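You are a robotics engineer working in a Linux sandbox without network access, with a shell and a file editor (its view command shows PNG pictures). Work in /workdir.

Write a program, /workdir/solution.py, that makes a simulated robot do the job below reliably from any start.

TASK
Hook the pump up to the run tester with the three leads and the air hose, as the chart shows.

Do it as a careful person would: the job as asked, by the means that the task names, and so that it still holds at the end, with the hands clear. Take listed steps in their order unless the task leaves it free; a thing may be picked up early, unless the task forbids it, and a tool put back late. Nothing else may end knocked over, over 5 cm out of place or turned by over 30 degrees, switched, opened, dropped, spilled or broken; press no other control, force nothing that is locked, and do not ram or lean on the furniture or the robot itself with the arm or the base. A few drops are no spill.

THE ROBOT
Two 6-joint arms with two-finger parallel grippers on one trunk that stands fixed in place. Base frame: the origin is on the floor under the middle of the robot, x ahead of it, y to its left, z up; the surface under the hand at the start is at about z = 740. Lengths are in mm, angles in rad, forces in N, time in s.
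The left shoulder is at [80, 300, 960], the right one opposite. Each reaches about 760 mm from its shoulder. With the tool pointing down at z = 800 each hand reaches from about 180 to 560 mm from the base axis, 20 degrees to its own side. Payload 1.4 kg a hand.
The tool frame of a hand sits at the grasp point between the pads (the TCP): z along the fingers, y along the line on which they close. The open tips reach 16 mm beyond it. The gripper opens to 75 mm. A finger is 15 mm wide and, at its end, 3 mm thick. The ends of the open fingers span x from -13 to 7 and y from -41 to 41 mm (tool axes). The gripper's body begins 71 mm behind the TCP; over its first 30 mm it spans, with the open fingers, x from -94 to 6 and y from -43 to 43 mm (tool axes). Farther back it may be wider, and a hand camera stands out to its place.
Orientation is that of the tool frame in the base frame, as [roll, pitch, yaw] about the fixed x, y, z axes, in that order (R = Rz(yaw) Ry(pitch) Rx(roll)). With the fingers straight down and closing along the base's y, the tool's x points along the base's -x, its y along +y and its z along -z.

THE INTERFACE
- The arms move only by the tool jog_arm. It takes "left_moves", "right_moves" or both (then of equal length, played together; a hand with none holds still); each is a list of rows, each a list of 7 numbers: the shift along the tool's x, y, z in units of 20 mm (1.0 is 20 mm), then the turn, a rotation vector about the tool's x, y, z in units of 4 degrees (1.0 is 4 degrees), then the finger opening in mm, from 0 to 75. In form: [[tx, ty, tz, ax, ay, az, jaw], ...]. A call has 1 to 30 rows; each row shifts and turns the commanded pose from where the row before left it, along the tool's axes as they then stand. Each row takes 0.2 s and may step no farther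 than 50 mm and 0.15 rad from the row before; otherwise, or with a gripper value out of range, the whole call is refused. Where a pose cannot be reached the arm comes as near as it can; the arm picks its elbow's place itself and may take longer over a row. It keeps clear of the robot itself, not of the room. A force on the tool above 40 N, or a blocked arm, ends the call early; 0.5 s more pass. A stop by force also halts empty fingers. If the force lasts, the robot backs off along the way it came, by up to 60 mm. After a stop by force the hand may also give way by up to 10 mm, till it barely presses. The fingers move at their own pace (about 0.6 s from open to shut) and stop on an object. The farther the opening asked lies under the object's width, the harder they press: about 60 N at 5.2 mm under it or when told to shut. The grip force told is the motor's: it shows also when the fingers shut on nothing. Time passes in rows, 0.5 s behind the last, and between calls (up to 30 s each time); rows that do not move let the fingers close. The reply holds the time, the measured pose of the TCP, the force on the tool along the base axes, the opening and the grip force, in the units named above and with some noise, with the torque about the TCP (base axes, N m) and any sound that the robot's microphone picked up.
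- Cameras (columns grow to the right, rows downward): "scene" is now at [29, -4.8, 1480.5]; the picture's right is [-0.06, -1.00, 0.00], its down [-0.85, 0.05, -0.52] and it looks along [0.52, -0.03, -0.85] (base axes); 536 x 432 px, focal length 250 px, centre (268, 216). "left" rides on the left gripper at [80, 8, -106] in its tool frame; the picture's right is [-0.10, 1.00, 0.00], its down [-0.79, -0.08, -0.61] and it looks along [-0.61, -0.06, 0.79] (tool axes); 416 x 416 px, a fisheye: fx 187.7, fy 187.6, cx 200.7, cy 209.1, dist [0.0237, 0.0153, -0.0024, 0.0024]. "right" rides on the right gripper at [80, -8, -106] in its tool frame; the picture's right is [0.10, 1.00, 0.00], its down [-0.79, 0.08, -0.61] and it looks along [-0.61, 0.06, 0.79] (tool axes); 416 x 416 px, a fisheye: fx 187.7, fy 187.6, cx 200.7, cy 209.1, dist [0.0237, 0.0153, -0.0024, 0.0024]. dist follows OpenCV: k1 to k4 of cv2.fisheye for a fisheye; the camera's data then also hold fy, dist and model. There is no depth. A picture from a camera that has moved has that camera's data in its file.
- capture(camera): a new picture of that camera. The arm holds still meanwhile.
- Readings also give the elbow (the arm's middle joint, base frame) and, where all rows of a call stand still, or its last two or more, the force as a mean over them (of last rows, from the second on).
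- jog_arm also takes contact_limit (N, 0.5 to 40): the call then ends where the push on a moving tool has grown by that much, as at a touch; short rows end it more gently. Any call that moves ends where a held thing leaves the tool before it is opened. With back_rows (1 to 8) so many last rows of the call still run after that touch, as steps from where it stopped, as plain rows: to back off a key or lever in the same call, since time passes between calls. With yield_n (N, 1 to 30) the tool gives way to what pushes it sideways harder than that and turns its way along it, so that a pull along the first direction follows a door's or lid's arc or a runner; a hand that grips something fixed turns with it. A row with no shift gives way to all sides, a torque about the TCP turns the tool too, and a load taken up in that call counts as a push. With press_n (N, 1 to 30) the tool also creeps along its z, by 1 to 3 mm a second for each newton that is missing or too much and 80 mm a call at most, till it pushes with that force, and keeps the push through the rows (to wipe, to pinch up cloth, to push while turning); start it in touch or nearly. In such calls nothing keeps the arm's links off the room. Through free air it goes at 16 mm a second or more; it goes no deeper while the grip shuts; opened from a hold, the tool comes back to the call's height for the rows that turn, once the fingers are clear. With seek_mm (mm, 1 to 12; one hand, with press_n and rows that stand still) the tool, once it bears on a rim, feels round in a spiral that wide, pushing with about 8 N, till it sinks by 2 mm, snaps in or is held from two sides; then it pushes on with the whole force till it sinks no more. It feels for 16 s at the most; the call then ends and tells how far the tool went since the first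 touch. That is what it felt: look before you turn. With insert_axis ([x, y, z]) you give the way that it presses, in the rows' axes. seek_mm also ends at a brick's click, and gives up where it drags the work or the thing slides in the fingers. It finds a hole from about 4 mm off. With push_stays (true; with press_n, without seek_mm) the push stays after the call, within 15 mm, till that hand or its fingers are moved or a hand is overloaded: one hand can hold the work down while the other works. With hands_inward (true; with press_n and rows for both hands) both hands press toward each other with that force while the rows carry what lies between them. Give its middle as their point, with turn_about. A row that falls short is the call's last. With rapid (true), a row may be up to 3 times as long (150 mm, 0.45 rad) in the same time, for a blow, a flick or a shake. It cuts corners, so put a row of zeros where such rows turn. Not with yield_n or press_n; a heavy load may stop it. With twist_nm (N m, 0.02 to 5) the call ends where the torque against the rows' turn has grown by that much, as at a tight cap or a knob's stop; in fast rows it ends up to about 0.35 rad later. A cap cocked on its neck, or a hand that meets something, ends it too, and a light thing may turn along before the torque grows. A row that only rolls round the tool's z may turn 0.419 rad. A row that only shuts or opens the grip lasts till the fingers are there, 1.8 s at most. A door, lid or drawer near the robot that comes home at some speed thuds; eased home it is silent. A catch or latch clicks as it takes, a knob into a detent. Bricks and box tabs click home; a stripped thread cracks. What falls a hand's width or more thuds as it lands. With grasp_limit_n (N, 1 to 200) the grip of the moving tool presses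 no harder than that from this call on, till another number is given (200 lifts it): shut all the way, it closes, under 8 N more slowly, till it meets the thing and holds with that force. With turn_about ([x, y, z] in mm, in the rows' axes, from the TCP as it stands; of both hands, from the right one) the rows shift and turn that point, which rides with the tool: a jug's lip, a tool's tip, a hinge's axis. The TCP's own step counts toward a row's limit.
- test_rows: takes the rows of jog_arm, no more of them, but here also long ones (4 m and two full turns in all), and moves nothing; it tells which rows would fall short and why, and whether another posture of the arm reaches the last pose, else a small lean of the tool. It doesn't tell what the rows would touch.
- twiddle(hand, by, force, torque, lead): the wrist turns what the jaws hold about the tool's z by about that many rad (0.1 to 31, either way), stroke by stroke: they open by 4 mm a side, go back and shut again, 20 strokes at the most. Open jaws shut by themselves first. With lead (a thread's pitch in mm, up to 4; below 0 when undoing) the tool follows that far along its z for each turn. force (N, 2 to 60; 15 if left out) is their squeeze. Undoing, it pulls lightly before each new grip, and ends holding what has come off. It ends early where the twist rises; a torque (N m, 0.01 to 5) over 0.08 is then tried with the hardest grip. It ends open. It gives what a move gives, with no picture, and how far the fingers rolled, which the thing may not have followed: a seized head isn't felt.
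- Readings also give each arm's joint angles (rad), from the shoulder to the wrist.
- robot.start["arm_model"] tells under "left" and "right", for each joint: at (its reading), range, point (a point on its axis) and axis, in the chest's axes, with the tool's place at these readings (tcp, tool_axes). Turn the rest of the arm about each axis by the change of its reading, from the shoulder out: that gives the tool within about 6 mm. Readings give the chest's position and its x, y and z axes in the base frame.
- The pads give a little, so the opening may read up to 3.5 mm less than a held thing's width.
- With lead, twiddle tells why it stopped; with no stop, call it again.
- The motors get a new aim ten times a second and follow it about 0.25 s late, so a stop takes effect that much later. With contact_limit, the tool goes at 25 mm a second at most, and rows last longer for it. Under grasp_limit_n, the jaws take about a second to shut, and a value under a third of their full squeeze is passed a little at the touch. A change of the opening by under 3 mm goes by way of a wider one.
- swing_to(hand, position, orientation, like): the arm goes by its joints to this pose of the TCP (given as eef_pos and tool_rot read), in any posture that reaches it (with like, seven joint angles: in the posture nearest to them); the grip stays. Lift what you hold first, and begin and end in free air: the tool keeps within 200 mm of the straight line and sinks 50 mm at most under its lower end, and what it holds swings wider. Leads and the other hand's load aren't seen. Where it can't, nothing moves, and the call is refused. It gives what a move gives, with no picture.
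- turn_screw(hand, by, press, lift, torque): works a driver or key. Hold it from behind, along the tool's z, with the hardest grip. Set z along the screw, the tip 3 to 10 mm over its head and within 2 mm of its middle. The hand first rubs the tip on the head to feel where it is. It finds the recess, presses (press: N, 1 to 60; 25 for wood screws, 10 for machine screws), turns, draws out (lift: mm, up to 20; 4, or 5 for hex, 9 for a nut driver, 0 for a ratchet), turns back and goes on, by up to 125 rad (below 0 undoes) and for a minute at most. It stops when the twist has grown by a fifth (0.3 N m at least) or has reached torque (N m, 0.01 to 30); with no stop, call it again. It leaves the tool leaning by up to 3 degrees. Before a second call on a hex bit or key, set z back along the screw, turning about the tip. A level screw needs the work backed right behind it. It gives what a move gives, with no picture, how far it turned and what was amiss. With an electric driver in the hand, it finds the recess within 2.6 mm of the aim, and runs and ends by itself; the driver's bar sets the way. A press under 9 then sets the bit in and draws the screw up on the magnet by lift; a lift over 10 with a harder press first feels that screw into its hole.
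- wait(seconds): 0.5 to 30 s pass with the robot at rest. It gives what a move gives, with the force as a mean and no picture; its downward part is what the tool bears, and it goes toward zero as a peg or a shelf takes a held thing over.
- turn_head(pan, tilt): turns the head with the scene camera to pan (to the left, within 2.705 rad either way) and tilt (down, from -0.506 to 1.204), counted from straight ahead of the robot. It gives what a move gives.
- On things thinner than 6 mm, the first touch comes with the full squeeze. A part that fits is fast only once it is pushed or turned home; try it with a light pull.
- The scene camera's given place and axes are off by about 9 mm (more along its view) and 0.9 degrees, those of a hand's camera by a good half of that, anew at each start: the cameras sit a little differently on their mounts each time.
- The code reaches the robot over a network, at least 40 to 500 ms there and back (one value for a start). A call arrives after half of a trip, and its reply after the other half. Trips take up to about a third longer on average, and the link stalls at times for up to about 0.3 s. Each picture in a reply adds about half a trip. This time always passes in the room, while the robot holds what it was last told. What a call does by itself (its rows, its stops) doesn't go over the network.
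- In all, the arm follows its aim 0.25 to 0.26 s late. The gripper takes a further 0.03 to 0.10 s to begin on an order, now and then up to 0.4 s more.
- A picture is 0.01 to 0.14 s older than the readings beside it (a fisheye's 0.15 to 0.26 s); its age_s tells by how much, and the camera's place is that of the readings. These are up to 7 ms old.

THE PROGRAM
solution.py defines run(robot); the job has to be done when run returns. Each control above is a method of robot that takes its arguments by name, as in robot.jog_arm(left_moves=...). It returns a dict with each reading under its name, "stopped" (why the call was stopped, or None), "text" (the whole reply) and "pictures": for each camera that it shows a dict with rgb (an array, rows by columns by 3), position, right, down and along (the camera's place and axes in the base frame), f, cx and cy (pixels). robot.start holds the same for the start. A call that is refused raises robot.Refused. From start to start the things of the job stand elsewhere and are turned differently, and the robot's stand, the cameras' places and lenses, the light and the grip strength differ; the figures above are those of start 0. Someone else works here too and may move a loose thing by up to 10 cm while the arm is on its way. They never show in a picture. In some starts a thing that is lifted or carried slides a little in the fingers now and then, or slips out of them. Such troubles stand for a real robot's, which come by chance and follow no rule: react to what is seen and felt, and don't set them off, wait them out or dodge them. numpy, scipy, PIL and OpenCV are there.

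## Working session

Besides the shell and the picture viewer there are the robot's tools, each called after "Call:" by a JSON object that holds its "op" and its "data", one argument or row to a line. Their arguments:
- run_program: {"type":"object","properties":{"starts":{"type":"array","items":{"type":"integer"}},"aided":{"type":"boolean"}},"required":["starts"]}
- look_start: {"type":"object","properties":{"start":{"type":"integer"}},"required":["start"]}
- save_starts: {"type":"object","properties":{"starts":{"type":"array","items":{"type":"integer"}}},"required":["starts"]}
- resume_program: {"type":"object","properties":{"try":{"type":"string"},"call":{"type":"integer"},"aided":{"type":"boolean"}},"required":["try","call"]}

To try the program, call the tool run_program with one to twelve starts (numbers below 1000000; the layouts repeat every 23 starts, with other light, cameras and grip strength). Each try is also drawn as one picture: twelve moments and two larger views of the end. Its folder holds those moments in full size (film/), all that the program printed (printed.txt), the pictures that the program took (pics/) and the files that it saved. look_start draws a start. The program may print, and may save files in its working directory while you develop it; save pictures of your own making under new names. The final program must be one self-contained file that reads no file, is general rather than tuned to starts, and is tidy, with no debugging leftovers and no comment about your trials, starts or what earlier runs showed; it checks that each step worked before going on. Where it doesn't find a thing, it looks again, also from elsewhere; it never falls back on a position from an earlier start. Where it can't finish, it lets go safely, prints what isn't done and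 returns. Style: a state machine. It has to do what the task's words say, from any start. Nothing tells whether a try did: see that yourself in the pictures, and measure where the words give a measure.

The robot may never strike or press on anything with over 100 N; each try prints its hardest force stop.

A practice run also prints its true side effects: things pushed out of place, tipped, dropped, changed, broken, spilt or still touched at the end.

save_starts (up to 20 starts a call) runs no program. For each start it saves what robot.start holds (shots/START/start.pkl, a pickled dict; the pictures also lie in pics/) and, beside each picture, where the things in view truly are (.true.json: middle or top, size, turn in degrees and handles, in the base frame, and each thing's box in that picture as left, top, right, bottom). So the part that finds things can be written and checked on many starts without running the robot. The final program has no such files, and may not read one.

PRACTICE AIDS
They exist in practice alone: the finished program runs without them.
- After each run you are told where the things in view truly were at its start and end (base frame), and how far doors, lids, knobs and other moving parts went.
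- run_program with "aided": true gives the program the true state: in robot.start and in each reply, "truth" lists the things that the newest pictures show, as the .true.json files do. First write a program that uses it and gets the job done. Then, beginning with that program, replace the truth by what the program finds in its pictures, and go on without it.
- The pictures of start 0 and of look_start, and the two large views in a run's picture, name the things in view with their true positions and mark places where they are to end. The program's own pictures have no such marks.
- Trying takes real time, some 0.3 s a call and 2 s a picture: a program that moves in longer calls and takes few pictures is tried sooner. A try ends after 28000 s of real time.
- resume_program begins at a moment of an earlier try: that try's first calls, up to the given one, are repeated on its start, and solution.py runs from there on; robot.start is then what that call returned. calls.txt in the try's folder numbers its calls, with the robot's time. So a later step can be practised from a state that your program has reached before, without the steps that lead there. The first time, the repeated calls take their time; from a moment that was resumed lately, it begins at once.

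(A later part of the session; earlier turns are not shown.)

```bash
cd /workdir; cat src/d_plugs.py src/e_arm.py
```

```text
# -------------------------------------------------------------------- leads

PIN = 14.0
MAT = np.array([65, 120, 115], np.float32)
MAT_HUE = np.array([-0.478, -0.043], np.float32)


@dataclass(eq=False)
class Lead:
    """A lead or hose: its hue beside the mat's, its plugs' outline and its two sockets."""
    name: str
    hue: tuple
    outline: tuple
    labels: tuple
    plugged: set = field(default_factory=set)
    setbacks: int = 0

    @property
    def radius(self):
        return max(self.outline[1])

    def tint(self, hues):
        """From 0 to 1: how much of this lead's colour each pixel holds."""
        ratio = (hues[..., 0] + 1j * hues[..., 1]) / complex(*self.hue)
        share = np.clip(1.5 * ratio.real - 0.25, 0, 1) * np.clip(2.2 - np.abs(np.angle(ratio)) / 0.17, 0, 1)
        return share.astype(np.float32)


def make_leads():
    """The chart.  An outline is the radius at distances behind the shoulder."""
    banana = (0, 24, 28, 36, 38), (6.5, 6.5, 3, 3, 2)
    coupling = (0, 4, 5, 17, 18, 24, 27, 36), (6.5, 6.5, 8, 8, 6.5, 6.5, 4, 3.5)
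    return [Lead('red lead', (1.35, 0.07), banana, ('U1', 'LINE')),
            Lead('blue lead', (0.19, 0.76), banana, ('U2', 'NEUTRAL')),
            Lead('purple lead', (0.68, 0.6), banana, ('Z2', 'START')),
            Lead('air hose', (0.41, -0.72), coupling, ('OUT', 'FLOW'))]


def hues_of(rgb):
    """Each pixel's colour, less its brightness, counted from the mat's."""
    return (rgb[..., [0, 2]] - rgb[..., 1:2]) / (rgb.mean(-1, keepdims=True) + 15) - MAT_HUE


def corners(box):
    return np.array(list(product(*np.reshape(box, (3, 2)))), float)


def filled(vertices):
    """Points on all the lines between the corners of a convex part."""
    first, second = np.triu_indices(len(vertices), 1)
    part = np.array([0.25, 0.5, 0.75])[:, None, None]
    points = np.vstack([vertices, *(vertices[first] * part + vertices[second] * (1 - part))])
    return points[np.sort(np.unique(np.round(points / 12), axis=0, return_index=True)[1])]


def blot(mask, pixels):
    cv2.fillConvexPoly(mask, cv2.convexHull(pixels.round().astype(np.int32)), 0)


class Ground:
    """A piece of the table as a view shows it, seen from above at 1 px a mm."""

    def __init__(self, view, low, high, leads, solids):
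        self.view, self.low = view, np.round(low)
        y, x = np.mgrid[0:int(high[1] - low[1]), 0:int(high[0] - low[0])]
        points = np.stack([x + self.low[0], y + self.low[1], np.full(x.shape, TABLE + 7)], -1)
        rgb = np.maximum(view.sample(view.rgb, points, cv2.INTER_CUBIC), 0)
        self.seen = view.sample(view.free, points) > 0.99
        green = self.seen & (rgb[..., 1] > 1.3 * rgb[..., 0]) & (np.abs(rgb[..., 2] / (rgb[..., 1] + 1) - 0.96) < 0.2)
        self.balance = MAT / np.median(rgb[green], 0) if green.sum() > 500 else np.ones(3, np.float32)
        rgb *= self.balance
        hues = hues_of(rgb)
        self.tints = {lead: lead.tint(hues) for lead in leads}
        self.cables = np.max(list(self.tints.values()), 0)
        self.metal = np.clip((rgb.min(2) - 75) / 50, 0, 1)
        self.things = (blur(np.linalg.norm(hues, axis=2), 1) > 0.17).astype(np.float32)
        self.open = np.ones(view.free.shape, np.float32)
        for frame, boxes in solids:
            for box in boxes:
                blot(self.open, view.pixels(carry(frame, filled(corners(box)))))
        self.open = blur(view.sample(self.open, points), 7)

    def at(self, image, points, beyond=0.0):
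        """What a map holds at a 2D array of points."""
        return cv2.remap(image, (points[..., :2] - self.low).astype(np.float32), None, cv2.INTER_LINEAR,
                         borderValue=beyond)

    def space(self, lead=None):
        """The distance from the nearest thing, leaving out a lead."""
        taken = self.things > 0.5
        if lead:
            taken &= cv2.dilate(self.tints[lead], np.ones((9, 9))) < 0.2
        return cv2.distanceTransform((~taken & self.seen).astype(np.uint8), cv2.DIST_L2, 5)

    def crowding(self, handle, radius, opening):
        """From 0 to 1: how much cable lies where the fingertips would come down and close."""
        near = radius + 1.5 + self.view.pixel_size(handle[:3, 3])
        along, across = np.mgrid[-22:-1:2, near:max(near, opening / 2 + 4) + 0.1:1]
        shares = [self.at(self.cables, carry(handle, np.stack([along, side * across, 0 * along], -1))).mean()
                  for side in (1, -1)]
        return min(1.0, 3 * max(shares))

    def plugs(self, lead):
        """The lead's plugs that lie here, as (score, pose), the best first."""
        tint = self.tints[lead]
        smooth = blur(tint, 4.5)
        peaks = (smooth == cv2.dilate(smooth, np.ones((15, 15)))) & (smooth > 0.33) & (self.open > 0.25)
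        found = []
        for row, column in sorted(np.argwhere(peaks), key=lambda peak: -smooth[tuple(peak)])[:25]:
            found.append(self.fit_plug(lead, tint, self.low + [column, row]))
        kept = []
        for score, pose in sorted(found, key=lambda plug: -plug[0]):
            if score > 0.45 and all(distance(pose @ shift(-12), other @ shift(-12)) > 11 for _, other in kept):
                kept.append((score, pose))
        return kept

    def fit_plug(self, lead, tint, middle):
        across, along = np.mgrid[-12:12.1:1.5, -42:16.1:1.5]
        soft = np.hypot(0.55 * self.view.pixel_size(np.r_[middle, TABLE]), 0.5) / 1.5
        radius = np.interp(-along, *lead.outline)
        body = blur(np.clip((radius - np.abs(across)) / 1.5 + 0.5, 0, 1) * np.clip(0.5 - along / 1.5, 0, 1), soft).ravel()
        pin = blur(((np.abs(across) < 2.5) & (along > 1) & (along < PIN)).astype(float), soft).ravel()
        pin = pin / pin.sum() - (along.ravel() > 0) / (along > 0).sum()
        weights = np.where((np.abs(across) > lead.radius + 1) | (along < -36), 0.45, 1 + (along > 2)).ravel()
        local = (along + 12 + 1j * across).ravel()
        place, angle = complex(*middle), 0.0
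        for reach, angles in ((5, np.arange(0, 360, 15)), (2.4, np.arange(-9, 10, 3)), (0.8, np.arange(-3, 4))):
            steps = np.linspace(-reach, reach, 5)
            places, angles = (a.ravel() for a in np.meshgrid(place + (steps + 1j * steps[:, None]), angle + angles))
            points = places[:, None] + np.exp(1j * np.radians(angles))[:, None] * local
            points = np.stack([points.real, points.imag], -1)
            scores = (0.85 - (self.at(tint, points) - body) ** 2 @ weights / (body ** 2 @ weights)
                      + np.clip(self.at(self.metal, points) @ pin, 0, 0.5) * 0.5)
            best = scores.argmax()
            place, angle = places[best], angles[best]
        return scores[best], shift(place.real, place.imag, TABLE + lead.radius) @ turn(z=angle) @ shift(12)

    def trace(self, lead, plug):
        """Poses along the cable behind a plug, each with the length of cable up to it."""
        tint = blur(self.tints[lead], 1)
        pose, found = plug @ shift(-34), []
        bends = [turn(z=angle) for angle in range(-36, 37, 6)]
        for length in range(42, 360, 8):
            ahead = np.array([carry(pose @ bend, [[-4, 0, 0], [-8, 0, 0], [-12, 0, 0]]) for bend in bends])
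            shares = self.at(tint, ahead).mean(1) - 0.02 * np.abs(np.arange(-6, 7))
            pose = pose @ bends[shares.argmax()] @ shift(-8)
            found.append((length, pose, shares.max() > 0.2))
            if not any(held for *_, held in found[-3:]):
                break
        return [(length, pose) for length, pose, held in found if held]


def top_edge(view, balance, lead, plug):
    """How far above its expected place a held plug's upper edge shows, or None."""
    heights, across = np.mgrid[8:-8:-0.25, -2.5:2.6:1]
    front = -5 if lead.radius > 7 else 0
    points = np.stack([np.full(heights.shape, front), across, heights + lead.radius], -1)
    hues = hues_of(np.maximum(view.sample(view.rgb, carry(plug, points), cv2.INTER_CUBIC), 0) * balance)
    colour = np.add(lead.hue, MAT_HUE)
    share = ((hues + MAT_HUE) @ colour).mean(1) / (colour @ colour)
    rise = share[8:] - share[:-8]
    if rise.max() < 0.12:
        return None
    first = np.argmax(rise > 0.6 * rise.max())
    return heights[first + rise[first:first + 8].argmax() + 4, 0]


# --------------------------------------------------------------------- arms

class Setback(Exception):
    """A step did not work; the job may go on another way."""


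FINGER = np.array([[7, 0, 16], [7, 3, 16], [-8, 0, 16], [-8, 3, 16], [6, 8, -5], [5, 25, -55], [5, 26, -70],
                   [5, 0, -70], [-70, 0, -48], [-88, 0, -66], [-88, 20, -66]], float)
BODY = corners((-94, 6, -46, 46, -105, -67))
EYE = np.array([80.0, 0, -106])
CAMERA = corners((66, 92, -24, 24, -122, -104))
WRIST = corners((-50, 45, -42, 42, -205, -115))


def fingers(opening):
    return [(FINGER + [0, opening / 2, 0]) * [1, side, 1] for side in (1, -1)]


HULL = np.vstack([filled(part) for part in (BODY, CAMERA, WRIST)])
FINGER_HULL = np.vstack([FINGER[:4], filled(FINGER)])


class Arm:
    """One arm with its camera.  All its poses are true ones, by its calibration."""

    def __init__(self, robot, name, panel):
        self.robot, self.name, self.panel = robot, name, panel
        self.side = 1 if name == 'left' else -1
        self.chain = Chain(robot.start['arm_model'][name], np.array(robot.start['chest position']))
        self.bias, self.mount = np.zeros(6), np.eye(4)
        self.sightings, self.tips, self.touches = [], [], []
        self.fit = np.zeros(13)
        self.balance, self.holding = np.ones(3, np.float32), False
        self.note(robot.start)
        self.jaw = min(75.0, self.opening)
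        self.parking = shift(200, 540 * self.side, 1000) @ turn(z=55 * self.side) @ hand(20)

    def note(self, reply):
        self.reply = reply
        self.angles = np.array(reply[self.name + '_joint angles'])[Chain.JOINTS]
        self.reading = shift(*reply[self.name + '_eef_pos'])
        self.reading[:3, :3] = Rotation.from_euler('xyz', reply[self.name + '_tool_rot']).as_matrix()
        self.opening = reply[self.name + '_opening']
        self.force = np.array(reply[self.name + '_force'])

    def error(self, angles, bias=None):
        """What turns a pose as it is read at these angles into the true one."""
        return self.chain.forward(angles + (self.bias if bias is None else bias)) @ inv(self.chain.forward(angles))

    @property
    def pose(self):
        return self.error(self.angles) @ self.reading

    def solve(self, poses):
        """Joint readings for true poses, and their room to the stops (below 0: out of reach)."""
        angles, reached = self.chain.solve(np.asarray(poses))
        angles -= self.bias
        return angles, np.where(reached, self.chain.room(angles), -1)

    def jog(self, rows, **options):
        self.note(self.robot.jog_arm(**{self.name + '_moves': rows}, **options))
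        return self.reply['stopped']

    def still(self, count):
        return [[0.0] * 6 + [self.jaw]] * count

    def rows(self, readings):
        steps = inv(np.array([self.reading, *readings[:-1]])) @ np.array(readings)
        return np.column_stack([steps[:, :3, 3] / 20, rotvec(steps) / 4, np.full(len(steps), self.jaw)]).tolist()

    def follow(self, angles, **options):
        """Go through these postures; tells why the arm stopped early, if it did."""
        drift = self.reading @ inv(self.chain.forward(self.angles))
        readings = list(drift @ self.chain.forward(angles))
        while readings:
            rows, readings = self.rows(readings[:28]), readings[28:]
            stopped = self.jog(rows + self.still(0 if readings or options else 1), **options)
            if stopped:
                return stopped
        return None

    def slide(self, goal, step=15, **options):
        angles, room = self.solve(line(self.pose, goal, step))
        if room.min() < -0.02:
            raise Setback('the arm does not reach')
        return self.follow(angles, **options)

    def move(self, goal, step=15):
        stopped = self.slide(goal, step)
        if stopped:
            raise Setback(stopped)

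    def settle(self, goal, tolerance, tries):
        for _ in range(tries):
            if distance(self.pose, goal) < tolerance and np.abs(rotvec(inv(self.pose) @ goal)).max() < 0.6:
                break
            self.move(goal)

    def touch_down(self, goal):
        """Sink to a pose that should put the fingertips on the table, till they touch."""
        for _ in range(3):
            self.slide(shift(z=-16) @ goal, 4, contact_limit=7)
            if self.pose[2, 3] < goal[2, 3] + 4:
                break

    def grip(self, opening):
        self.jaw = float(opening)
        self.jog(self.still(2))

    def let_go(self, opening, away):
        self.grip(opening)
        self.holding = False
        self.move(away @ self.pose)

    def clearance(self, angles, opening, solids):
        """For each posture the least distance of hand and forearm from the solids."""
        if not len(angles):
            return np.zeros(0)
        poses, joints, _ = self.chain.links(angles + self.bias)
        blade = FINGER_HULL + [0, opening / 2, 0]
        points = carry(poses, np.vstack([HULL, blade, blade * [1, -1, 1]]))
        part = np.linspace(0, 1, 6)[:, None]
        forearm = joints[:, 2, None] * part + joints[:, 3, None] * (1 - part)
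        radii = np.r_[np.zeros(points.shape[1]), np.full(6, 45)]
        points = np.concatenate([points, forearm], 1)
        least = np.full(len(poses), np.inf)
        for frame, boxes in solids:
            local = carry(inv(frame), points).astype(np.float32)
            for box in np.reshape(boxes, (-1, 3, 2)).astype(np.float32):
                gaps = np.maximum(box[:, 0] - local, local - box[:, 1])
                outside = np.linalg.norm(np.maximum(gaps, 0), axis=2) + np.minimum(gaps.max(2), 0)
                least = np.minimum(least, (outside - radii).min(1))
        return least

    def lowest(self, poses, opening):
        """The heights of the fingers' lowest point and of that of the rest of the hand."""
        return carry(poses, np.vstack(fingers(opening)))[..., 2].min(-1), carry(poses, HULL)[..., 2].min(-1)

    def sweep(self, postures, step):
        """Postures on the way through the given ones, near enough for a row each."""
        way = []
        for start, end in zip(postures, postures[1:]):
            poses = self.chain.forward(np.linspace(start, end, 11))
            moves = inv(poses[:-1]) @ poses[1:]
            longest = max(np.linalg.norm(moves[:, :3, 3], axis=1).max() / step,
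                          np.linalg.norm(rotvec(moves), axis=1).max() / 6)
            way.extend(np.linspace(start, end, int(10 * longest) + 2)[1:])
        return np.array(way)

    def travel(self, goal, solids, margin=20, step=36):
        """Go to a pose through free air, by the first of several ways that is clear."""
        here = self.pose
        raised = [shift(-back, 0, up) for back, up in ((0, 50), (50, 50), (50, 120), (110, 160), (0, 230))]
        home = shift(300, 250 * self.side, 960) @ hand(15)
        ways = [[]] + [[lift @ here, lift @ goal] for lift in raised] + [[lift @ here, home, lift @ goal] for lift in raised]
        for way in ways:
            postures, room = self.solve([*way, goal])
            if room[-1] < 0:
                break
            angles = self.sweep([self.angles, *postures[room >= 0]], step)
            check = np.vstack([self.angles, angles])
            gaps = self.clearance(check, self.jaw, solids)
            heights = np.minimum(*self.lowest(self.chain.forward(check + self.bias), self.jaw)) - TABLE
            if (gaps.min() >= min(margin, gaps[0] - 1, gaps[-1] - 1)
                    and heights.min() >= min(45, heights[0] - 2, heights[-1] - 2)):
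                stopped = self.follow(angles)
                if stopped or distance(self.pose, goal) > 25:
                    raise Setback(stopped or 'the arm fell short')
                return
        raise Setback('no free way')

    def look(self):
        view = View(self.robot.capture(camera=self.name)['pictures'][self.name])
        view.angles, view.reading = self.angles, view.pose
        view.in_tool = inv(self.reading) @ view.reading
        self.place(view)
        for part in (*fingers(self.opening), BODY, WRIST):
            blot(view.free, view.image_of(carry(inv(view.in_tool @ self.mount), filled(part))))
        view.free[np.hypot(*(np.indices(view.free.shape).T - view.centre[::-1]).T) > 208] = 0
        view.free = cv2.erode(view.free, np.ones((7, 7)))
        return view

    def place(self, view):
        view.pose = self.error(view.angles) @ view.reading @ self.mount

    def sight_tips(self):
        """Note where the fingertips show against the mat."""
        view = self.look()
        colour = blur(view.rgb - view.rgb.mean(2, keepdims=True), 0.6)
        along, across = np.meshgrid(np.arange(-26, 26, 0.25), np.arange(-22, 22, 0.25), indexing='ij')
        for side in (1, -1):
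            tip = np.array([6.5, side * (self.opening / 2 + 1.5), 16])
            end, shaft = view.image_of(carry(inv(view.in_tool @ self.mount), [tip, tip + [0, 2 * side, -12]]))
            ahead = (end - shaft) / np.linalg.norm(end - shaft)
            aside = np.array([-ahead[1], ahead[0]])
            pixels = end + along[..., None] * ahead + across[..., None] * aside
            patch = np.linalg.norm(cv2.remap(colour, pixels.astype(np.float32), None, cv2.INTER_CUBIC), axis=2)
            level = (np.median(patch[along > 0]) + np.percentile(patch[along < -18], 10)) / 2
            labels = cv2.connectedComponents((patch < level).astype(np.uint8))[1]
            if labels[0].any():
                finger = labels == np.bincount(labels[0][labels[0] > 0]).argmax()
                reach = along[finger].max()
                middle = across[finger & (along > reach - 4)].mean()
                self.tips.append((view, tip, end + reach * ahead + middle * aside))

    def tip_errors(self, mount):
        return np.array([view.image_of(carry(inv(view.in_tool @ mount), tip)) - pixel
                         for view, tip, pixel in self.tips]).reshape(-1, 2)

    def calibrate(self):
        """Fit joint offsets, the camera's seat and the panel's place to all that was seen and felt."""
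        panel, before = self.panel, self.panel.pose

        def unpack(values):
            return (np.radians(values[:6]), shift(*values[6:9]) @ turn(*values[9:12]),
                    before @ shift(*values[13:16]) @ turn(z=values[16]))

        def errors(values):
            bias, mount, place = unpack(values)
            parts = [values[:13] / [0.7, 0.7, 0.7, 2.5, 2.5, 3, 4, 4, 6, 0.35, 0.35, 0.35, 1.5], values[13:15] / 100,
                     [(place[2, 3] - TABLE - panel.height) / 2, heading(place) / 0.5],
                     self.tip_errors(mount).ravel() / 0.5]
            if self.sightings:
                angles, readings, seen = map(np.array, zip(*self.sightings))
                seen[:, :3, 3] += values[12] / 100 * carry(seen, [panel.middle])[:, 0]
                offsets = inv(place) @ self.error(angles, bias) @ readings @ mount @ seen
                parts += [(carry(offsets, [panel.middle]) - panel.middle).ravel() / 0.8, rotvec(offsets).ravel() / 0.7]
            for angles, reading, opening in self.touches:
                parts.append([(self.lowest(self.error(angles, bias) @ reading, opening)[0] - TABLE) / 0.8])
            return np.concatenate(parts)

        values = least_squares(errors, np.r_[self.fit, np.zeros(4)], loss='soft_l1', f_scale=1.5, ftol=1e-4).x
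        self.fit = values[:13]
        self.bias, self.mount, panel.pose = unpack(values)
```

```bash
cd /workdir; cat src/f_plan.py src/g_job.py src/z_run.py; cat dev/trace_job.py dev/harness.py dev/show.py dev/mk.sh
```

```text
# ----------------------------------------------------------------- planning

LEAN = 47
LEAD_REACH = 440
ROBOT = np.eye(4), [(-150, 145, -430, 430, 795, 872), (-20, 130, 235, 365, 870, 1010), (-20, 130, -365, -235, 870, 1010)]
SPOTS = np.array([shift(x, y, TABLE) @ turn(z=angle) for x in range(250, 480, 28) for y in range(-420, 480, 35)
                  for angle in range(-60, 61, 30)])


@dataclass
class Plan:
    """A grasp and what follows it: 'plug' it in, 'move' it to the target, or 'pull' its cable there."""
    kind: str
    cost: float
    arm: Arm
    plug: np.ndarray
    handle: np.ndarray
    radius: float
    grasp: np.ndarray
    opening: float
    target: np.ndarray = None


def grasp_for(radius, opening, lean, roll=0, flip=0):
    """The tool in a lying plug's frame: fingertips on the table, beside the middle of its body."""
    axes = turn(z=flip) @ hand(lean, roll)
    up = (turn(z=flip) @ turn(x=roll))[:3, 2]
    low = carry(axes, np.vstack(fingers(opening)))[:, 2].min()
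    return shift(*([-12 - 16 * axes[0, 2], 0, 0] - up * (radius + low) / up[2])) @ axes


def strain(arm, poses, opening, solids, margin=5):
    """The cost of going down to each pose: high near joint stops and solids, infinite beyond."""
    cost = np.zeros(len(poses))
    for height in (0, 45):
        able = np.flatnonzero(np.isfinite(cost))
        if len(able):
            angles, room = arm.solve(shift(z=height) @ poses[able])
            gaps = np.full(len(able), -1.0)
            gaps[room > 0.05] = arm.clearance(angles[room > 0.05], opening, solids)
            cost[able] += np.where(gaps < margin, np.inf,
                                   60 * np.maximum(0, 0.25 - room) + 2.5 * np.maximum(0, 14 - gaps))
    return cost


class Planner:
    """Chooses how to take up a plug.  Each arm serves the sockets of its own panel."""

    def __init__(self, arms, solids):
        grasp = shift(z=6.5) @ grasp_for(6.5, 24, LEAN)
        self.arms = arms
        self.spot_strain = {arm: strain(arm, SPOTS @ grasp, 24, solids, 25) for arm in arms}
        self.failures = []

    def penalty(self, kind, plug):
        return 45 * sum(kind == failed and distance(plug, place) < 45 for failed, place in self.failures)

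    def spots(self, lead, scene, plug, takers):
        """For each spot, how poor a place it is to lay this plug."""
        outline = carry(SPOTS, [[x, 0, 0] for x in (8, -12, -30)])
        cost = sum(weight * np.maximum(0, 36 - scene.at(space, outline).min(1))
                   for weight, space in ((2.0, scene.space(lead)), (0.5, scene.space())))
        cost[scene.at(scene.space(lead), outline).min(1) < 8] = np.inf
        cost += 0.04 * np.linalg.norm(SPOTS[:, :2, 3] - plug[:2, 3], axis=1)
        for arm in lead.plugged:
            anchor = arm.panel.socket(lead.labels[self.arms.index(arm)])
            cost += np.maximum(0, np.linalg.norm(SPOTS[:, :3, 3] - anchor[:3, 3], axis=1) - LEAD_REACH) * 4
        ease = np.min([self.spot_strain[arm] + 0.02 * np.abs(SPOTS[:, 1, 3] - arm.panel.pose[1, 3]) for arm in takers], 0)
        return cost + np.where(np.isfinite(ease), ease, 120 + 0.2 * np.abs(SPOTS[:, 1, 3]))

    def choose(self, lead, plugs, arms, ground, scene, solids):
        """The cheapest plan for any of these plugs with any of these arms, or None."""
        takers = [arm for arm in self.arms if arm not in lead.plugged]
        plans = []
        for plug in plugs:
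            for arm in (arm for arm in arms if arm in takers):
                for lean, play in product((LEAN, LEAN + 3), (7, 11)):
                    opening = 2 * lead.radius + play
                    grasp = grasp_for(lead.radius, opening, lean)
                    cost = (strain(arm, np.array([plug @ grasp]), opening, solids)[0] + (lean - LEAN) - play / 2
                            + 70 * ground.crowding(plug, lead.radius, opening) + self.penalty('plug', plug))
                    plans.append(Plan('plug', cost, arm, plug, plug, lead.radius, grasp, opening))
        for plug, kind in product(plugs, ('move', 'pull')):
            base = {'move': 25, 'pull': 110}[kind] + self.penalty(kind, plug)
            if min((plan.cost for plan in plans), default=np.inf) < base + 5:
                continue
            spots = self.spots(lead, scene, plug, takers)
            gaps = np.linalg.norm(SPOTS[:, :2, 3] - plug[:2, 3], axis=1)
            if kind == 'move':
                handles = [(plug, lead.radius, spots + 100 * (gaps < 20))]
            else:
                radius = lead.outline[1][-1]
                handles = [(shift(z=radius - lead.radius) @ pose @ shift(12), radius,
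                            0.3 * spots + 0.08 * length + 1.5 * np.abs(gaps - length - 110))
                           for length, pose in ground.trace(lead, plug)[1::3]]
            for (handle, radius, costs), arm in product(handles, arms):
                plans += self.transfers(kind, base + costs, arm, plug, handle, radius, ground, solids)
        best = min(plans, key=lambda plan: plan.cost, default=None)
        return best if best and np.isfinite(best.cost) else None

    @staticmethod
    def transfers(kind, costs, arm, plug, handle, radius, ground, solids):
        """The best ways for one arm to take a handle and put it on one of the spots."""
        ways = list(product((0, 25, -20, LEAN), (0, 18, -18) if kind == 'move' else (0,), (0, 180)))
        opening = 2 * radius + (8 if kind == 'move' else 14)
        grasps = np.array([grasp_for(radius, opening, *way) for way in ways])
        taking = (strain(arm, handle @ grasps, opening, solids) + [abs(roll) * 2 + abs(lean) / 20 for lean, roll, _ in ways]
                  + 45 * ground.crowding(handle, radius, opening))
        near = np.linalg.norm(SPOTS[:, :2, 3] - arm.chain.point[0, :2], axis=1) < 620
        spots = np.argsort(np.where(near, costs, np.inf))[:60 if kind == 'move' else 15]
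        plans = []
        for way in np.argsort(taking)[:5 if kind == 'move' else 1]:
            if np.isfinite(taking[way]):
                targets = shift(z=radius) @ SPOTS[spots]
                total = taking[way] + costs[spots] + strain(arm, targets @ grasps[way], opening, solids, 15)
                total += 0.05 * np.abs(rotvec(inv(handle) @ targets)[:, 2])
                plans.append(Plan(kind, total.min(), arm, plug, handle, radius, grasps[way], opening,
                                  targets[total.argmin()]))
        return plans


# ------------------------------------------------------------------ the job

class Job:
    """The state machine.  Each state is a method that returns the next one."""
    TABLE_AREA = (130, -700), (720, 700)
    MOST_SETBACKS = 9
    MOST_MOVES = 60

    def __init__(self, robot):
        self.robot = robot
        self.panels = make_panels()
        self.arms = [Arm(robot, name, panel) for name, panel in zip(('left', 'right'), self.panels)]
        self.leads = make_leads()
        self.scene_fix = np.eye(4)
        self.scene = self.planner = self.lead = self.aim = self.plan = self.socket = None
        self.moves = 0

    def run(self):
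        state = self.find_panels
        while state:
            try:
                state = state()
            except (Setback, self.robot.Refused) as trouble:
                print(f'{state.__name__}: {trouble}')
                state = self.recover if self.planner and state != self.recover else self.give_up

    # what the states share

    def label(self, lead, arm):
        return lead.labels[self.arms.index(arm)]

    def solids(self):
        plugs = [(arm.panel.socket(self.label(lead, arm)), [(-38, 0, -8, 8, -8, 8)])
                 for lead in self.leads for arm in lead.plugged]
        return [ROBOT, *((panel.pose, panel.solids) for panel in self.panels if panel.pose is not None), *plugs]

    def park(self, *arms):
        for arm in arms or self.arms:
            if distance(arm.pose, arm.parking) > 40:
                arm.travel(arm.parking, self.solids(), 30, 45)

    def look_over(self):
        view = View(self.robot.capture(camera='scene')['pictures']['scene'])
        view.pose = self.scene_fix @ view.pose
        return view

    def go_to_any(self, arm, poses, costs, margin=25):
        """Go to the cheapest of these poses that the arm reaches in the clear."""
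        poses = np.array(poses)
        angles, room = arm.solve(poses)
        able = np.flatnonzero((room > 0.08) & (np.minimum(*arm.lowest(poses, arm.jaw)) > TABLE + 30))
        able = able[arm.clearance(angles[able], arm.jaw, self.solids()) > margin]
        if not len(able):
            return False
        costs = np.array(costs, float) + 6 * np.abs(angles - arm.angles).max(1)
        arm.travel(poses[able[costs[able].argmin()]], self.solids(), margin)
        return True

    def face_panel(self, arm, yaw, lean, roll, slope, margin):
        """Bring the camera as near to the panel as the hand allows, from one direction."""
        panel, ranges = arm.panel, range(160, 340, 15)
        axes = turn(z=heading(panel.pose) + yaw) @ hand(lean, roll)
        eyes = [panel.pose @ shift(*panel.middle) @ turn(z=yaw) @ turn(y=slope) @ shift(-back) for back in ranges]
        poses = [shift(*eye[:3, 3] - carry(axes, EYE)) @ axes for eye in eyes]
        return self.go_to_any(arm, poses, ranges, margin)

    def look_down(self, arm, place, heights):
        """The table about a place, as the hand's camera sees it from above."""
        ways = list(product(range(-150, 181, 30), (0, 12), heights, (10, 45, 90, 140)))
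        poses = [shift(*place, TABLE) @ turn(z=yaw) @ shift(*[-back, 0, height] - carry(hand(lean), EYE)) @ hand(lean)
                 for yaw, lean, height, back in ways if back < 0.6 * height]
        costs = [0.15 * height + 60 * back / height + 150 * self.hidden(carry(pose, EYE), place)
                 for pose, (_, _, height, back) in zip(poses, (way for way in ways if way[3] < 0.6 * way[2]))]
        if not self.go_to_any(arm, poses, costs, 18):
            raise Setback('no view of the plug')
        reach = 300 if heights[0] < 200 else 380
        ground = Ground(arm.look(), np.subtract(place, reach), np.add(place, reach), self.leads, self.solids()[1:])
        arm.balance = ground.balance
        return ground

    def hidden(self, eye, place):
        """Whether a panel's housing stands in the line of sight."""
        sight = np.linspace(eye, [*place, TABLE + 7], 12)[:-2]
        return any(((local > box[:, 0] - 8) & (local < box[:, 1] + 8)).all(1).any() for panel in self.panels
                   for local in [carry(inv(panel.pose), sight)] for box in np.reshape(panel.solids, (-1, 3, 2)))

    def sight_panel(self, arm, search):
        """Measure the panel with the hand's camera and refit the arm; tells whether it was seen."""
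        panel, view = arm.panel, arm.look()
        guess = panel.pose
        if search:
            about = shift(*panel.middle)
            guess = panel.search(view, [guess @ about @ shift(x) @ turn(x=roll) @ inv(about)
                                        for x in range(-30, 31, 15) for roll in (-5, 0, 5)], 60, 45)[1]
        found, match = panel.align(view, guess, (2, 1, 0.5))
        if match > 0.85:
            arm.sightings.append((view.angles, view.reading, inv(view.pose) @ found))
            arm.calibrate()
        return match > 0.85

    # the states

    def find_panels(self):
        for arm in self.arms:
            arm.move(shift(-90, 0, max(0, 930 - arm.pose[2, 3])) @ arm.pose @ turn(y=-10), 35)
            self.park(arm)
        pan, tilt = self.robot.start['head pan, tilt']
        for aside, down in ((0, 0), (0.3, -0.1), (-0.3, -0.1), (0, -0.25)):
            if aside or down:
                self.robot.turn_head(pan=pan + aside, tilt=tilt + down)
            view = self.look_over()
            found = [panel.search(view, [shift(x, 0, TABLE + panel.height) for x in range(340, 720, 5)], 600, 0)
                     for panel in self.panels]
            if min(score for score, _ in found) > 0.6:
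                for panel, (_, pose) in zip(self.panels, found):
                    panel.pose = pose
                self.scene = Ground(view, *self.TABLE_AREA, self.leads, self.solids()[1:])
                return self.calibrate
        raise Setback('the pump and the tester are not both in sight')

    def calibrate(self):
        first_seen = [panel.pose[:2, 3] for panel in self.panels]
        for arm in self.arms:
            self.calibrate_camera(arm)
            arm.jaw = 75.0
            for direction in ((0, 47, 0, 25), (30, 50, 20, 22), (-25, 42, 20, 32), (-30, 50, -20, 22),
                              (25, 42, -20, 32), (0, 66, 0, 10), (0, 30, 0, 42)):
                unsure = len(arm.sightings) < 2
                if self.face_panel(arm, *direction, 50 if unsure else 25):
                    self.sight_panel(arm, unsure)
            if len(arm.sightings) < 3:
                raise Setback(f'the {arm.name} hand does not see its panel')
            self.park(arm)
        self.scene_fix = shift(*np.mean([panel.pose[:2, 3] for panel in self.panels], 0) - np.mean(first_seen, 0))
        self.planner = Planner(self.arms, self.solids())
        return self.survey

    def calibrate_camera(self, arm):
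        """Find the camera's seat from how the fingertips show against bare mat."""
        places = [(x, arm.side * y) for x in range(260, 420, 30) for y in range(0, 460, 30)]
        space = self.scene.space()
        for _ in range(4):
            patches = np.array([[(x + 25, y + aside) for aside in (-50, 0, 50)] for x, y in places], float)
            costs = -np.minimum(self.scene.at(space, patches).min(1), 70)
            arm.jaw = 70.0
            self.go_to_any(arm, [shift(*place, TABLE + 65) @ hand() for place in places], costs, 45)
            arm.tips = []
            for opening in (70, 45, 22):
                arm.grip(opening)
                arm.sight_tips()
            arm.calibrate()
            if (np.linalg.norm(arm.tip_errors(arm.mount), axis=1) < 1.1).sum() >= 5:
                return
            places = [place for place in places if np.linalg.norm(place - arm.pose[:2, 3]) > 50]

    def survey(self):
        """Look over the table and settle which plug to take next."""
        self.park()
        self.plan = None
        self.moves += 1
        left = [lead for lead in self.leads if len(lead.plugged) < 2]
        hopeful = [lead for lead in left if lead.setbacks < self.MOST_SETBACKS]
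        if not left:
            return self.verify
        if not hopeful or self.moves > self.MOST_MOVES:
            return self.give_up
        self.scene = Ground(self.look_over(), *self.TABLE_AREA, self.leads, self.solids()[1:])
        plugs = {lead: [pose for score, pose in self.scene.plugs(lead)[:2 - len(lead.plugged)] if score > 0.6]
                 for lead in hopeful}
        if self.lead not in hopeful or self.lead.setbacks % 3 == 2:
            self.lead = min(hopeful, key=lambda lead: self.delay(lead, plugs[lead]))
< truncated lines 295-296 >
...  return self.search
        self.aim_at(self.nearest_first(plugs[self.lead]), self.scene)
        return self.inspect

    def aim_at(self, plugs, ground):
        """Settle the plug to look at closely, and the arm that looks."""
        plan = self.planner.choose(self.lead, plugs, self.arms, ground, self.scene, self.solids())
        self.aim = (plan.plug, plan.arm) if plan else (plugs[0], self.arms[int(plugs[0][1, 3] < 0)])

    def nearest_first(self, plugs):
        """A plug that lies close against a panel goes first, while no cable hangs over it."""
        tight = [plug for plug in plugs if self.gap(plug) < 45]
        return tight[:1] or plugs

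    def gap(self, plug):
        """The distance of a plug's middle from the pump or the tester."""
        return min(np.linalg.norm(np.clip(local, box[:, 0], box[:, 1]) - local) for panel in self.panels
                   for local in [(inv(panel.pose) @ plug @ shift(-12))[:3, 3]]
                   for box in np.reshape(panel.solids, (-1, 3, 2)))

    def delay(self, lead, plugs):
        """Leads near the panels go first; those that are hemmed in or gave trouble go later."""
        return (min((self.gap(plug) for plug in plugs), default=400) + 120 * lead.setbacks - 100 * len(lead.plugged)
                + sum(150 * self.scene.crowding(plug, lead.radius + 1, 2 * lead.radius + 12) for plug in plugs))

    def search(self):
        """Look for the lead's plugs with the hands' cameras, from several places."""
        for arm in self.arms:
            for x, y in ((380, 60), (430, 300), (400, 520)):
                ground = self.look_down(arm, (x, y * arm.side), (240, 280, 320))
                plugs = [pose for score, pose in ground.plugs(self.lead)[:2] if score > 0.55]
                if plugs:
                    self.aim_at(plugs, ground)
                    return self.inspect
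            self.park(arm)
        raise Setback(f'no plug of the {self.lead.name} is in sight')

    def inspect(self):
        """Measure the plug from close by and plan the grasp anew."""
        plug, arm = self.aim
        for _ in range(4):
            self.park(self.arms[arm is self.arms[0]])
            middle = plug @ shift(-12)
            ground = self.look_down(arm, middle[:2, 3], (155, 190, 230, 280))
            found = [pose for score, pose in ground.plugs(self.lead) if score > 0.6 and distance(pose, plug) < 150]
            if not found:
                raise Setback(f'the plug of the {self.lead.name} is gone')
            plug = min(found, key=lambda pose: distance(pose @ shift(-12), middle))
            if distance(plug @ shift(-12), middle) > 35:
                continue
            plan = self.planner.choose(self.lead, [plug], self.arms, ground, self.scene, self.solids())
            if not plan:
                raise Setback(f'no way to grasp the {self.lead.name}')
            own = plan if plan.arm is arm else self.planner.choose(self.lead, [plug], [arm], ground, self.scene,
                                                                    self.solids())
            if own and own.cost < plan.cost + 25:
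                self.plan = own
                return self.pick
            arm = plan.arm
        raise Setback(f'the plug of the {self.lead.name} does not hold still')

    def pick(self):
        plan, arm = self.plan, self.plan.arm
        goal = plan.handle @ plan.grasp
        arm.jaw = plan.opening
        arm.travel(shift(z=45) @ goal, self.solids())
        arm.move(shift(z=17) @ goal)
        arm.settle(shift(z=15) @ goal, 1.0, 2)
        arm.touch_down(goal)
        touch = arm.angles, arm.reading, arm.opening
        height = arm.pose[2, 3] - goal[2, 3]
        if height > 7:
            raise Setback('the fingers came down on something')
        arm.grip(0)
        if not max(1.0, 2 * plan.radius - 4) < arm.opening < 2 * plan.radius + 0.3:
            raise Setback(f'the fingers shut to {arm.opening} mm')
        held = inv(plan.handle) @ arm.pose
        if plan.kind == 'plug':
            grasp = grasp_for(plan.radius, 0, np.degrees(np.arctan2(held[0, 2], -held[2, 2])))
            plan.grasp = shift(held[0, 3] - grasp[0, 3]) @ grasp
        arm.holding = True
        if abs(height) < 5 and plan.kind != 'pull':
            arm.touches.append(touch)
        arm.move(shift(z=50) @ arm.pose)
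        return self.present if plan.kind == 'plug' else self.lay_down

    def lay_down(self):
        plan, arm = self.plan, self.plan.arm
        goal = plan.target @ plan.grasp
        arm.travel(plan.target @ shift(-25, 0, 45) @ plan.grasp, self.solids(), step=22)
        arm.move(shift(z=9) @ goal)
        arm.touch_down(goal)
        arm.let_go(plan.opening, shift(z=50))
        if plan.kind == 'move' and distance(plan.plug, plan.target) < 120:
            self.planner.failures.append((plan.kind, plan.plug))
        return self.survey

    def present(self):
        """Hold the plug before its socket, and measure both."""
        plan, arm, panel = self.plan, self.plan.arm, self.plan.arm.panel
        label = self.label(self.lead, arm)
        arm.travel(panel.socket(label) @ shift(-PIN - 35, 0, 35) @ plan.grasp, self.solids(), step=22)
        arm.move(panel.socket(label) @ shift(-PIN - 11) @ plan.grasp)
        view = arm.look()
        found, match = panel.align(view, panel.pose, (1.5, 0.5), 30)
        self.socket = found @ shift(y=-panel.sockets[label])
        self.socket[:3, 3] += arm.fit[12] / 100 * (self.socket - view.pose)[:3, 3]
        self.socket[:3, :3] = panel.pose[:3, :3]
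        if match < 0.7 or distance(self.socket, panel.socket(label)) > 9:
            self.socket = panel.socket(label)
        self.rise = top_edge(view, arm.balance, self.lead, view.pose @ inv(view.in_tool @ arm.mount) @ inv(plan.grasp))
        return self.insert

    def insert(self):
        """Feel the pin into the socket, then push till it clicks."""
        arm, grasp, socket = self.plan.arm, self.plan.grasp, self.socket
        inward = socket[:3, 0]

        def depth():
            return (inv(socket) @ arm.pose @ inv(grasp))[0, 3] + PIN

        for across, up in ((0, 0), (0, 2.5), (0, -2.5), (2.5, 0), (-2.5, 0), (0, 5), (0, -5)):
            arm.settle(socket @ shift(-PIN - 4, across, up) @ grasp, 0.6, 4)
            start, pushed, clicked = depth(), 0, False
            for stroke in (21, 12, 12, 10):
                arm.slide(shift(*inward * stroke) @ arm.pose, 3.5)
                pushed += stroke
                clicked = 'snap' in arm.reply['text'] or 'click' in arm.reply['text']
                if clicked or arm.reply['stopped'] or depth() < 4:
                    break
            spring = 0 if arm.reply['stopped'] else pushed - (depth() - start)
            if clicked:
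                arm.move(shift(*-inward * spring) @ arm.pose, 6)
                return self.release
            arm.move(shift(*-inward * (spring + depth() + 8)) @ arm.pose, 6)
        raise Setback('the plug does not go home')

    def release(self):
        arm = self.plan.arm
        arm.let_go(2 * self.lead.radius + 6, shift(*self.socket[:3, :3] @ [-14, 0, 50]))
        self.lead.plugged.add(arm)
        arm.calibrate()
        return self.survey

    def recover(self):
        """After a setback: put down what is held, get the hands clear and count the trouble."""
        plan = self.plan
        self.lead.setbacks += 1
        if plan:
            self.planner.failures.append((plan.kind, plan.plug))
        for arm in self.arms:
            if arm.holding and arm.opening > 2:
                spots = self.planner.spots(self.lead, self.scene, plan.plug, [arm])
                best = np.argsort(spots)[:150]
                targets = shift(z=plan.radius) @ SPOTS[best]
                plan.target = targets[(spots[best] + strain(arm, targets @ plan.grasp, 20, self.solids(), 15)).argmin()]
                arm.slide(shift(-20, 0, 30) @ arm.pose)
                self.lay_down()
            elif distance(arm.pose, arm.parking) > 40:
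                arm.let_go(max(arm.opening + 6, 16), shift(-10, 0, 45))
        return self.survey

    def verify(self):
        """See that each plug still sits in its socket."""
        for arm in self.arms:
            arm.jaw = 75.0
            if self.face_panel(arm, 0, 30, 0, 42, 25):
                view = arm.look()
                along, across = np.mgrid[-22:-5:2, -3:4:1.5]
                body = np.stack([along, across, 0 * along], -1)
                for lead in self.leads:
                    rgb = view.sample(view.rgb, carry(arm.panel.socket(self.label(lead, arm)), body))
                    if lead.tint(hues_of(rgb * arm.balance)).mean() < 0.3:
                        print(f'verify: the {lead.name} is not in {self.label(lead, arm)}')
                        lead.plugged.discard(arm)
            self.park(arm)
        if any(len(lead.plugged) < 2 for lead in self.leads):
            return self.survey
        print('All eight plugs are home.')
        return None

    def give_up(self):
        for arm in self.arms:
            try:
                if arm.holding:
                    arm.touch_down(shift(z=TABLE + 16 - arm.pose[2, 3]) @ arm.pose)
                    arm.let_go(30, shift(z=50))
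                self.park(arm)
            except (Setback, self.robot.Refused) as trouble:
                print(f'The {arm.name} hand stays where it is: {trouble}')
        for lead, arm in product(self.leads, self.arms):
            if arm not in lead.plugged:
                print(f'Not done: the {lead.name} is not in {self.label(lead, arm)}.')


def run(robot):
    Job(robot).run()
"dev wrapper: runs core.Job with logging"
from harness import *
import core, copy
from core import *
def slim(v):
    w=copy.copy(v); w.rgb=v.rgb.astype('u1'); w.free=v.free.astype('u1'); return w
def main(robot):
    sys.stdout=open('out.txt','w',buffering=1); spy=Spy(robot); log=[]; t0=time.time(); job=Job(spy); cur=['']
    def pl(p): return f"{p.kind} {p.arm.name} cost {p.cost:.0f} plug {pstr(p.plug)} open {p.opening} lean {np.degrees(np.arcsin(p.grasp[0,2])):.0f} gx {p.grasp[0,3]:.1f} -> {pstr(p.target) if p.target is not None else ''}" if p else 'None'
    def wrap(cls,name,after=None,state=False):
        f=getattr(cls,name)
        def g(s,*a,**k):
            if state: cur[0]=name; print(f'== {name} #{spy.n} t={spy.t:.0f} real={time.time()-t0:.0f}',s.lead.name if s.lead else '')
            try: r=f(s,*a,**k)
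            except Exception as e:
                if state and not isinstance(e,Setback): traceback.print_exc(file=sys.stdout)
                raise
            if after: after(s,r,*a)
            return r
        g.__name__=name; setattr(cls,name,g)
    def keep(v,who):
        log.append(dict(tag=cur[0],view=slim(v),who=who,n=spy.n,truth=spy.truth,lead=job.lead and job.lead.name,plan=job.plan and {k:x for k,x in vars(job.plan).items() if k!='arm'},
             panels=[p.pose for p in job.panels],arms=[dict(mount=a.mount,bias=a.bias,fit=a.fit,pose=a.pose,balance=a.balance,opening=a.opening) for a in job.arms],plugged=[[a.name for a in l.plugged] for l in job.leads]))
    wrap(Arm,'look',lambda s,r:keep(r,s.name)); wrap(Job,'look_over',lambda s,r:keep(r,'scene'))
    for n in ('find_panels','search','lay_down','release','recover','verify','give_up','insert'): wrap(Job,n,None,True)
    wrap(Job,'calibrate',lambda s,r:[print(' ',a.name,len(a.sightings),a.fit,pstr(a.panel.pose),np.abs(a.tip_errors(a.mount)).max(1)) for a in s.arms],True)
    wrap(Job,'survey',lambda s,r:s.aim and print('  aim',s.lead.name,pstr(s.aim[0]),s.aim[1].name),True); wrap(Job,'inspect',lambda s,r:print('  plan',pl(s.plan)),True)
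    wrap(Job,'pick',lambda s,r:print('  opening',s.plan.arm.opening,'grasp',pstr(s.plan.grasp)),True)
    wrap(Job,'present',lambda s,r:print('  socket',pstr(s.socket),'d',(s.socket-s.plan.arm.panel.socket(s.label(s.lead,s.plan.arm)))[:3,3],'rise',s.rise),True)
    wrap(Panel,'align',lambda s,r,*a:cur[0]=='present' and print('  match %.2f'%r[1]))
    wrap(Arm,'touch_down',lambda s,r,goal:print('  touch',(s.pose-goal)[:3,3],rotvec(inv(goal)@s.pose)))
    def slid(s,r,*a):
        if cur[0]=='insert': print('   #%d'%spy.n,pstr(inv(job.socket)@s.pose@inv(job.plan.grasp)),s.force,s.opening)
    wrap(Arm,'slide',slid)
    try: job.run()
    except Exception: traceback.print_exc(file=sys.stdout)
    finally:
        msg=f"real {time.time()-t0:.0f} calls {spy.n} pics {spy.npic} plugged {[len(l.plugged) for l in job.leads]} setbacks {[l.setbacks for l in job.leads]} moves {job.moves}"
        print(msg); pickle.dump(log,open('log.pkl','wb')); sys.stdout.close(); sys.stdout=sys.__stdout__; print(msg)
import os; os.environ['OPENBLAS_NUM_THREADS']='1'
import sys,pickle,warnings,time,traceback; warnings.simplefilter('ignore')
import numpy as np
np.set_printoptions(suppress=True,linewidth=220,precision=1)
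def pstr(T):
    from scipy.spatial.transform import Rotation
    return f"[{T[0,3]:.1f} {T[1,3]:.1f} {T[2,3]:.1f} | {' '.join('%.1f'%a for a in Rotation.from_matrix(T[:3,:3]).as_euler('ZYX',degrees=True))}]"
class Spy:
    def __init__(s,robot):
        s.robot=robot; s.start=robot.start; s.Refused=robot.Refused; s.log=[]; s.n=0; s.truth={}; s.eat(robot.start); s.npic=0; s.t=0
    def eat(s,r):
        if r.get('truth'): s.truth=r['truth']
    def __getattr__(s,k):
        f=getattr(s.robot,k)
        def g(**kw):
            r=f(**kw); s.n+=1; s.eat(r); s.t=r.get('t',s.t)
            if k=='capture': s.npic+=1
            extra=[l for l in r['text'].split('\n') if not l.startswith(('t:','left_','right_','chest','head','left joints allow','right joints allow','stops so far'))]
            if k!='capture' and (r['stopped'] or extra): print('   <',s.n,k,{a:b for a,b in kw.items() if 'moves' not in a},extra)
            return r
        return g
def tri(spy,name):
    return [t for t in spy.truth if t['name']==name]
import sys; sys.path.insert(0,'/workdir/dev')
from harness import *
from core import *
from mont import mont
def load(run): return pickle.load(open(f'/workdir/runs/{run}/log.pkl','rb'))
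def img(v,crop=None):
    im=np.clip(v.rgb,0,255).astype('u1')[...,::-1]
    if v.fisheye is None: return im
    if crop: im=im[crop[0]:crop[1],crop[2]:crop[3]]
    return im[::-1,::-1]
def U(e,crop=None): return img(e['view'],crop)
def outcome(run):
    "per present: number of slides and whether snapped"
    R=[]
    for blk in open(f'/workdir/runs/{run}/out.txt').read().split('== ')[1:]:
        if blk.startswith('present'): rise=blk.split('rise ')[1].split()[0] if 'rise ' in blk else '?'; R.append([rise,'?'])
        if blk.startswith('insert'): R[-1][1]=('ok' if 'snap' in blk else 'NO')+str(blk.count('\n   #'))
    return R
#!/bin/bash
cd /workdir; python3 dev/build.py
cat > solution.py <<'F'
import sys; sys.path.insert(0,'/workdir/dev')
import trace_job
def run(robot): trace_job.main(robot)
F
echo "# $(md5sum dev/core.py)" >> solution.py
```

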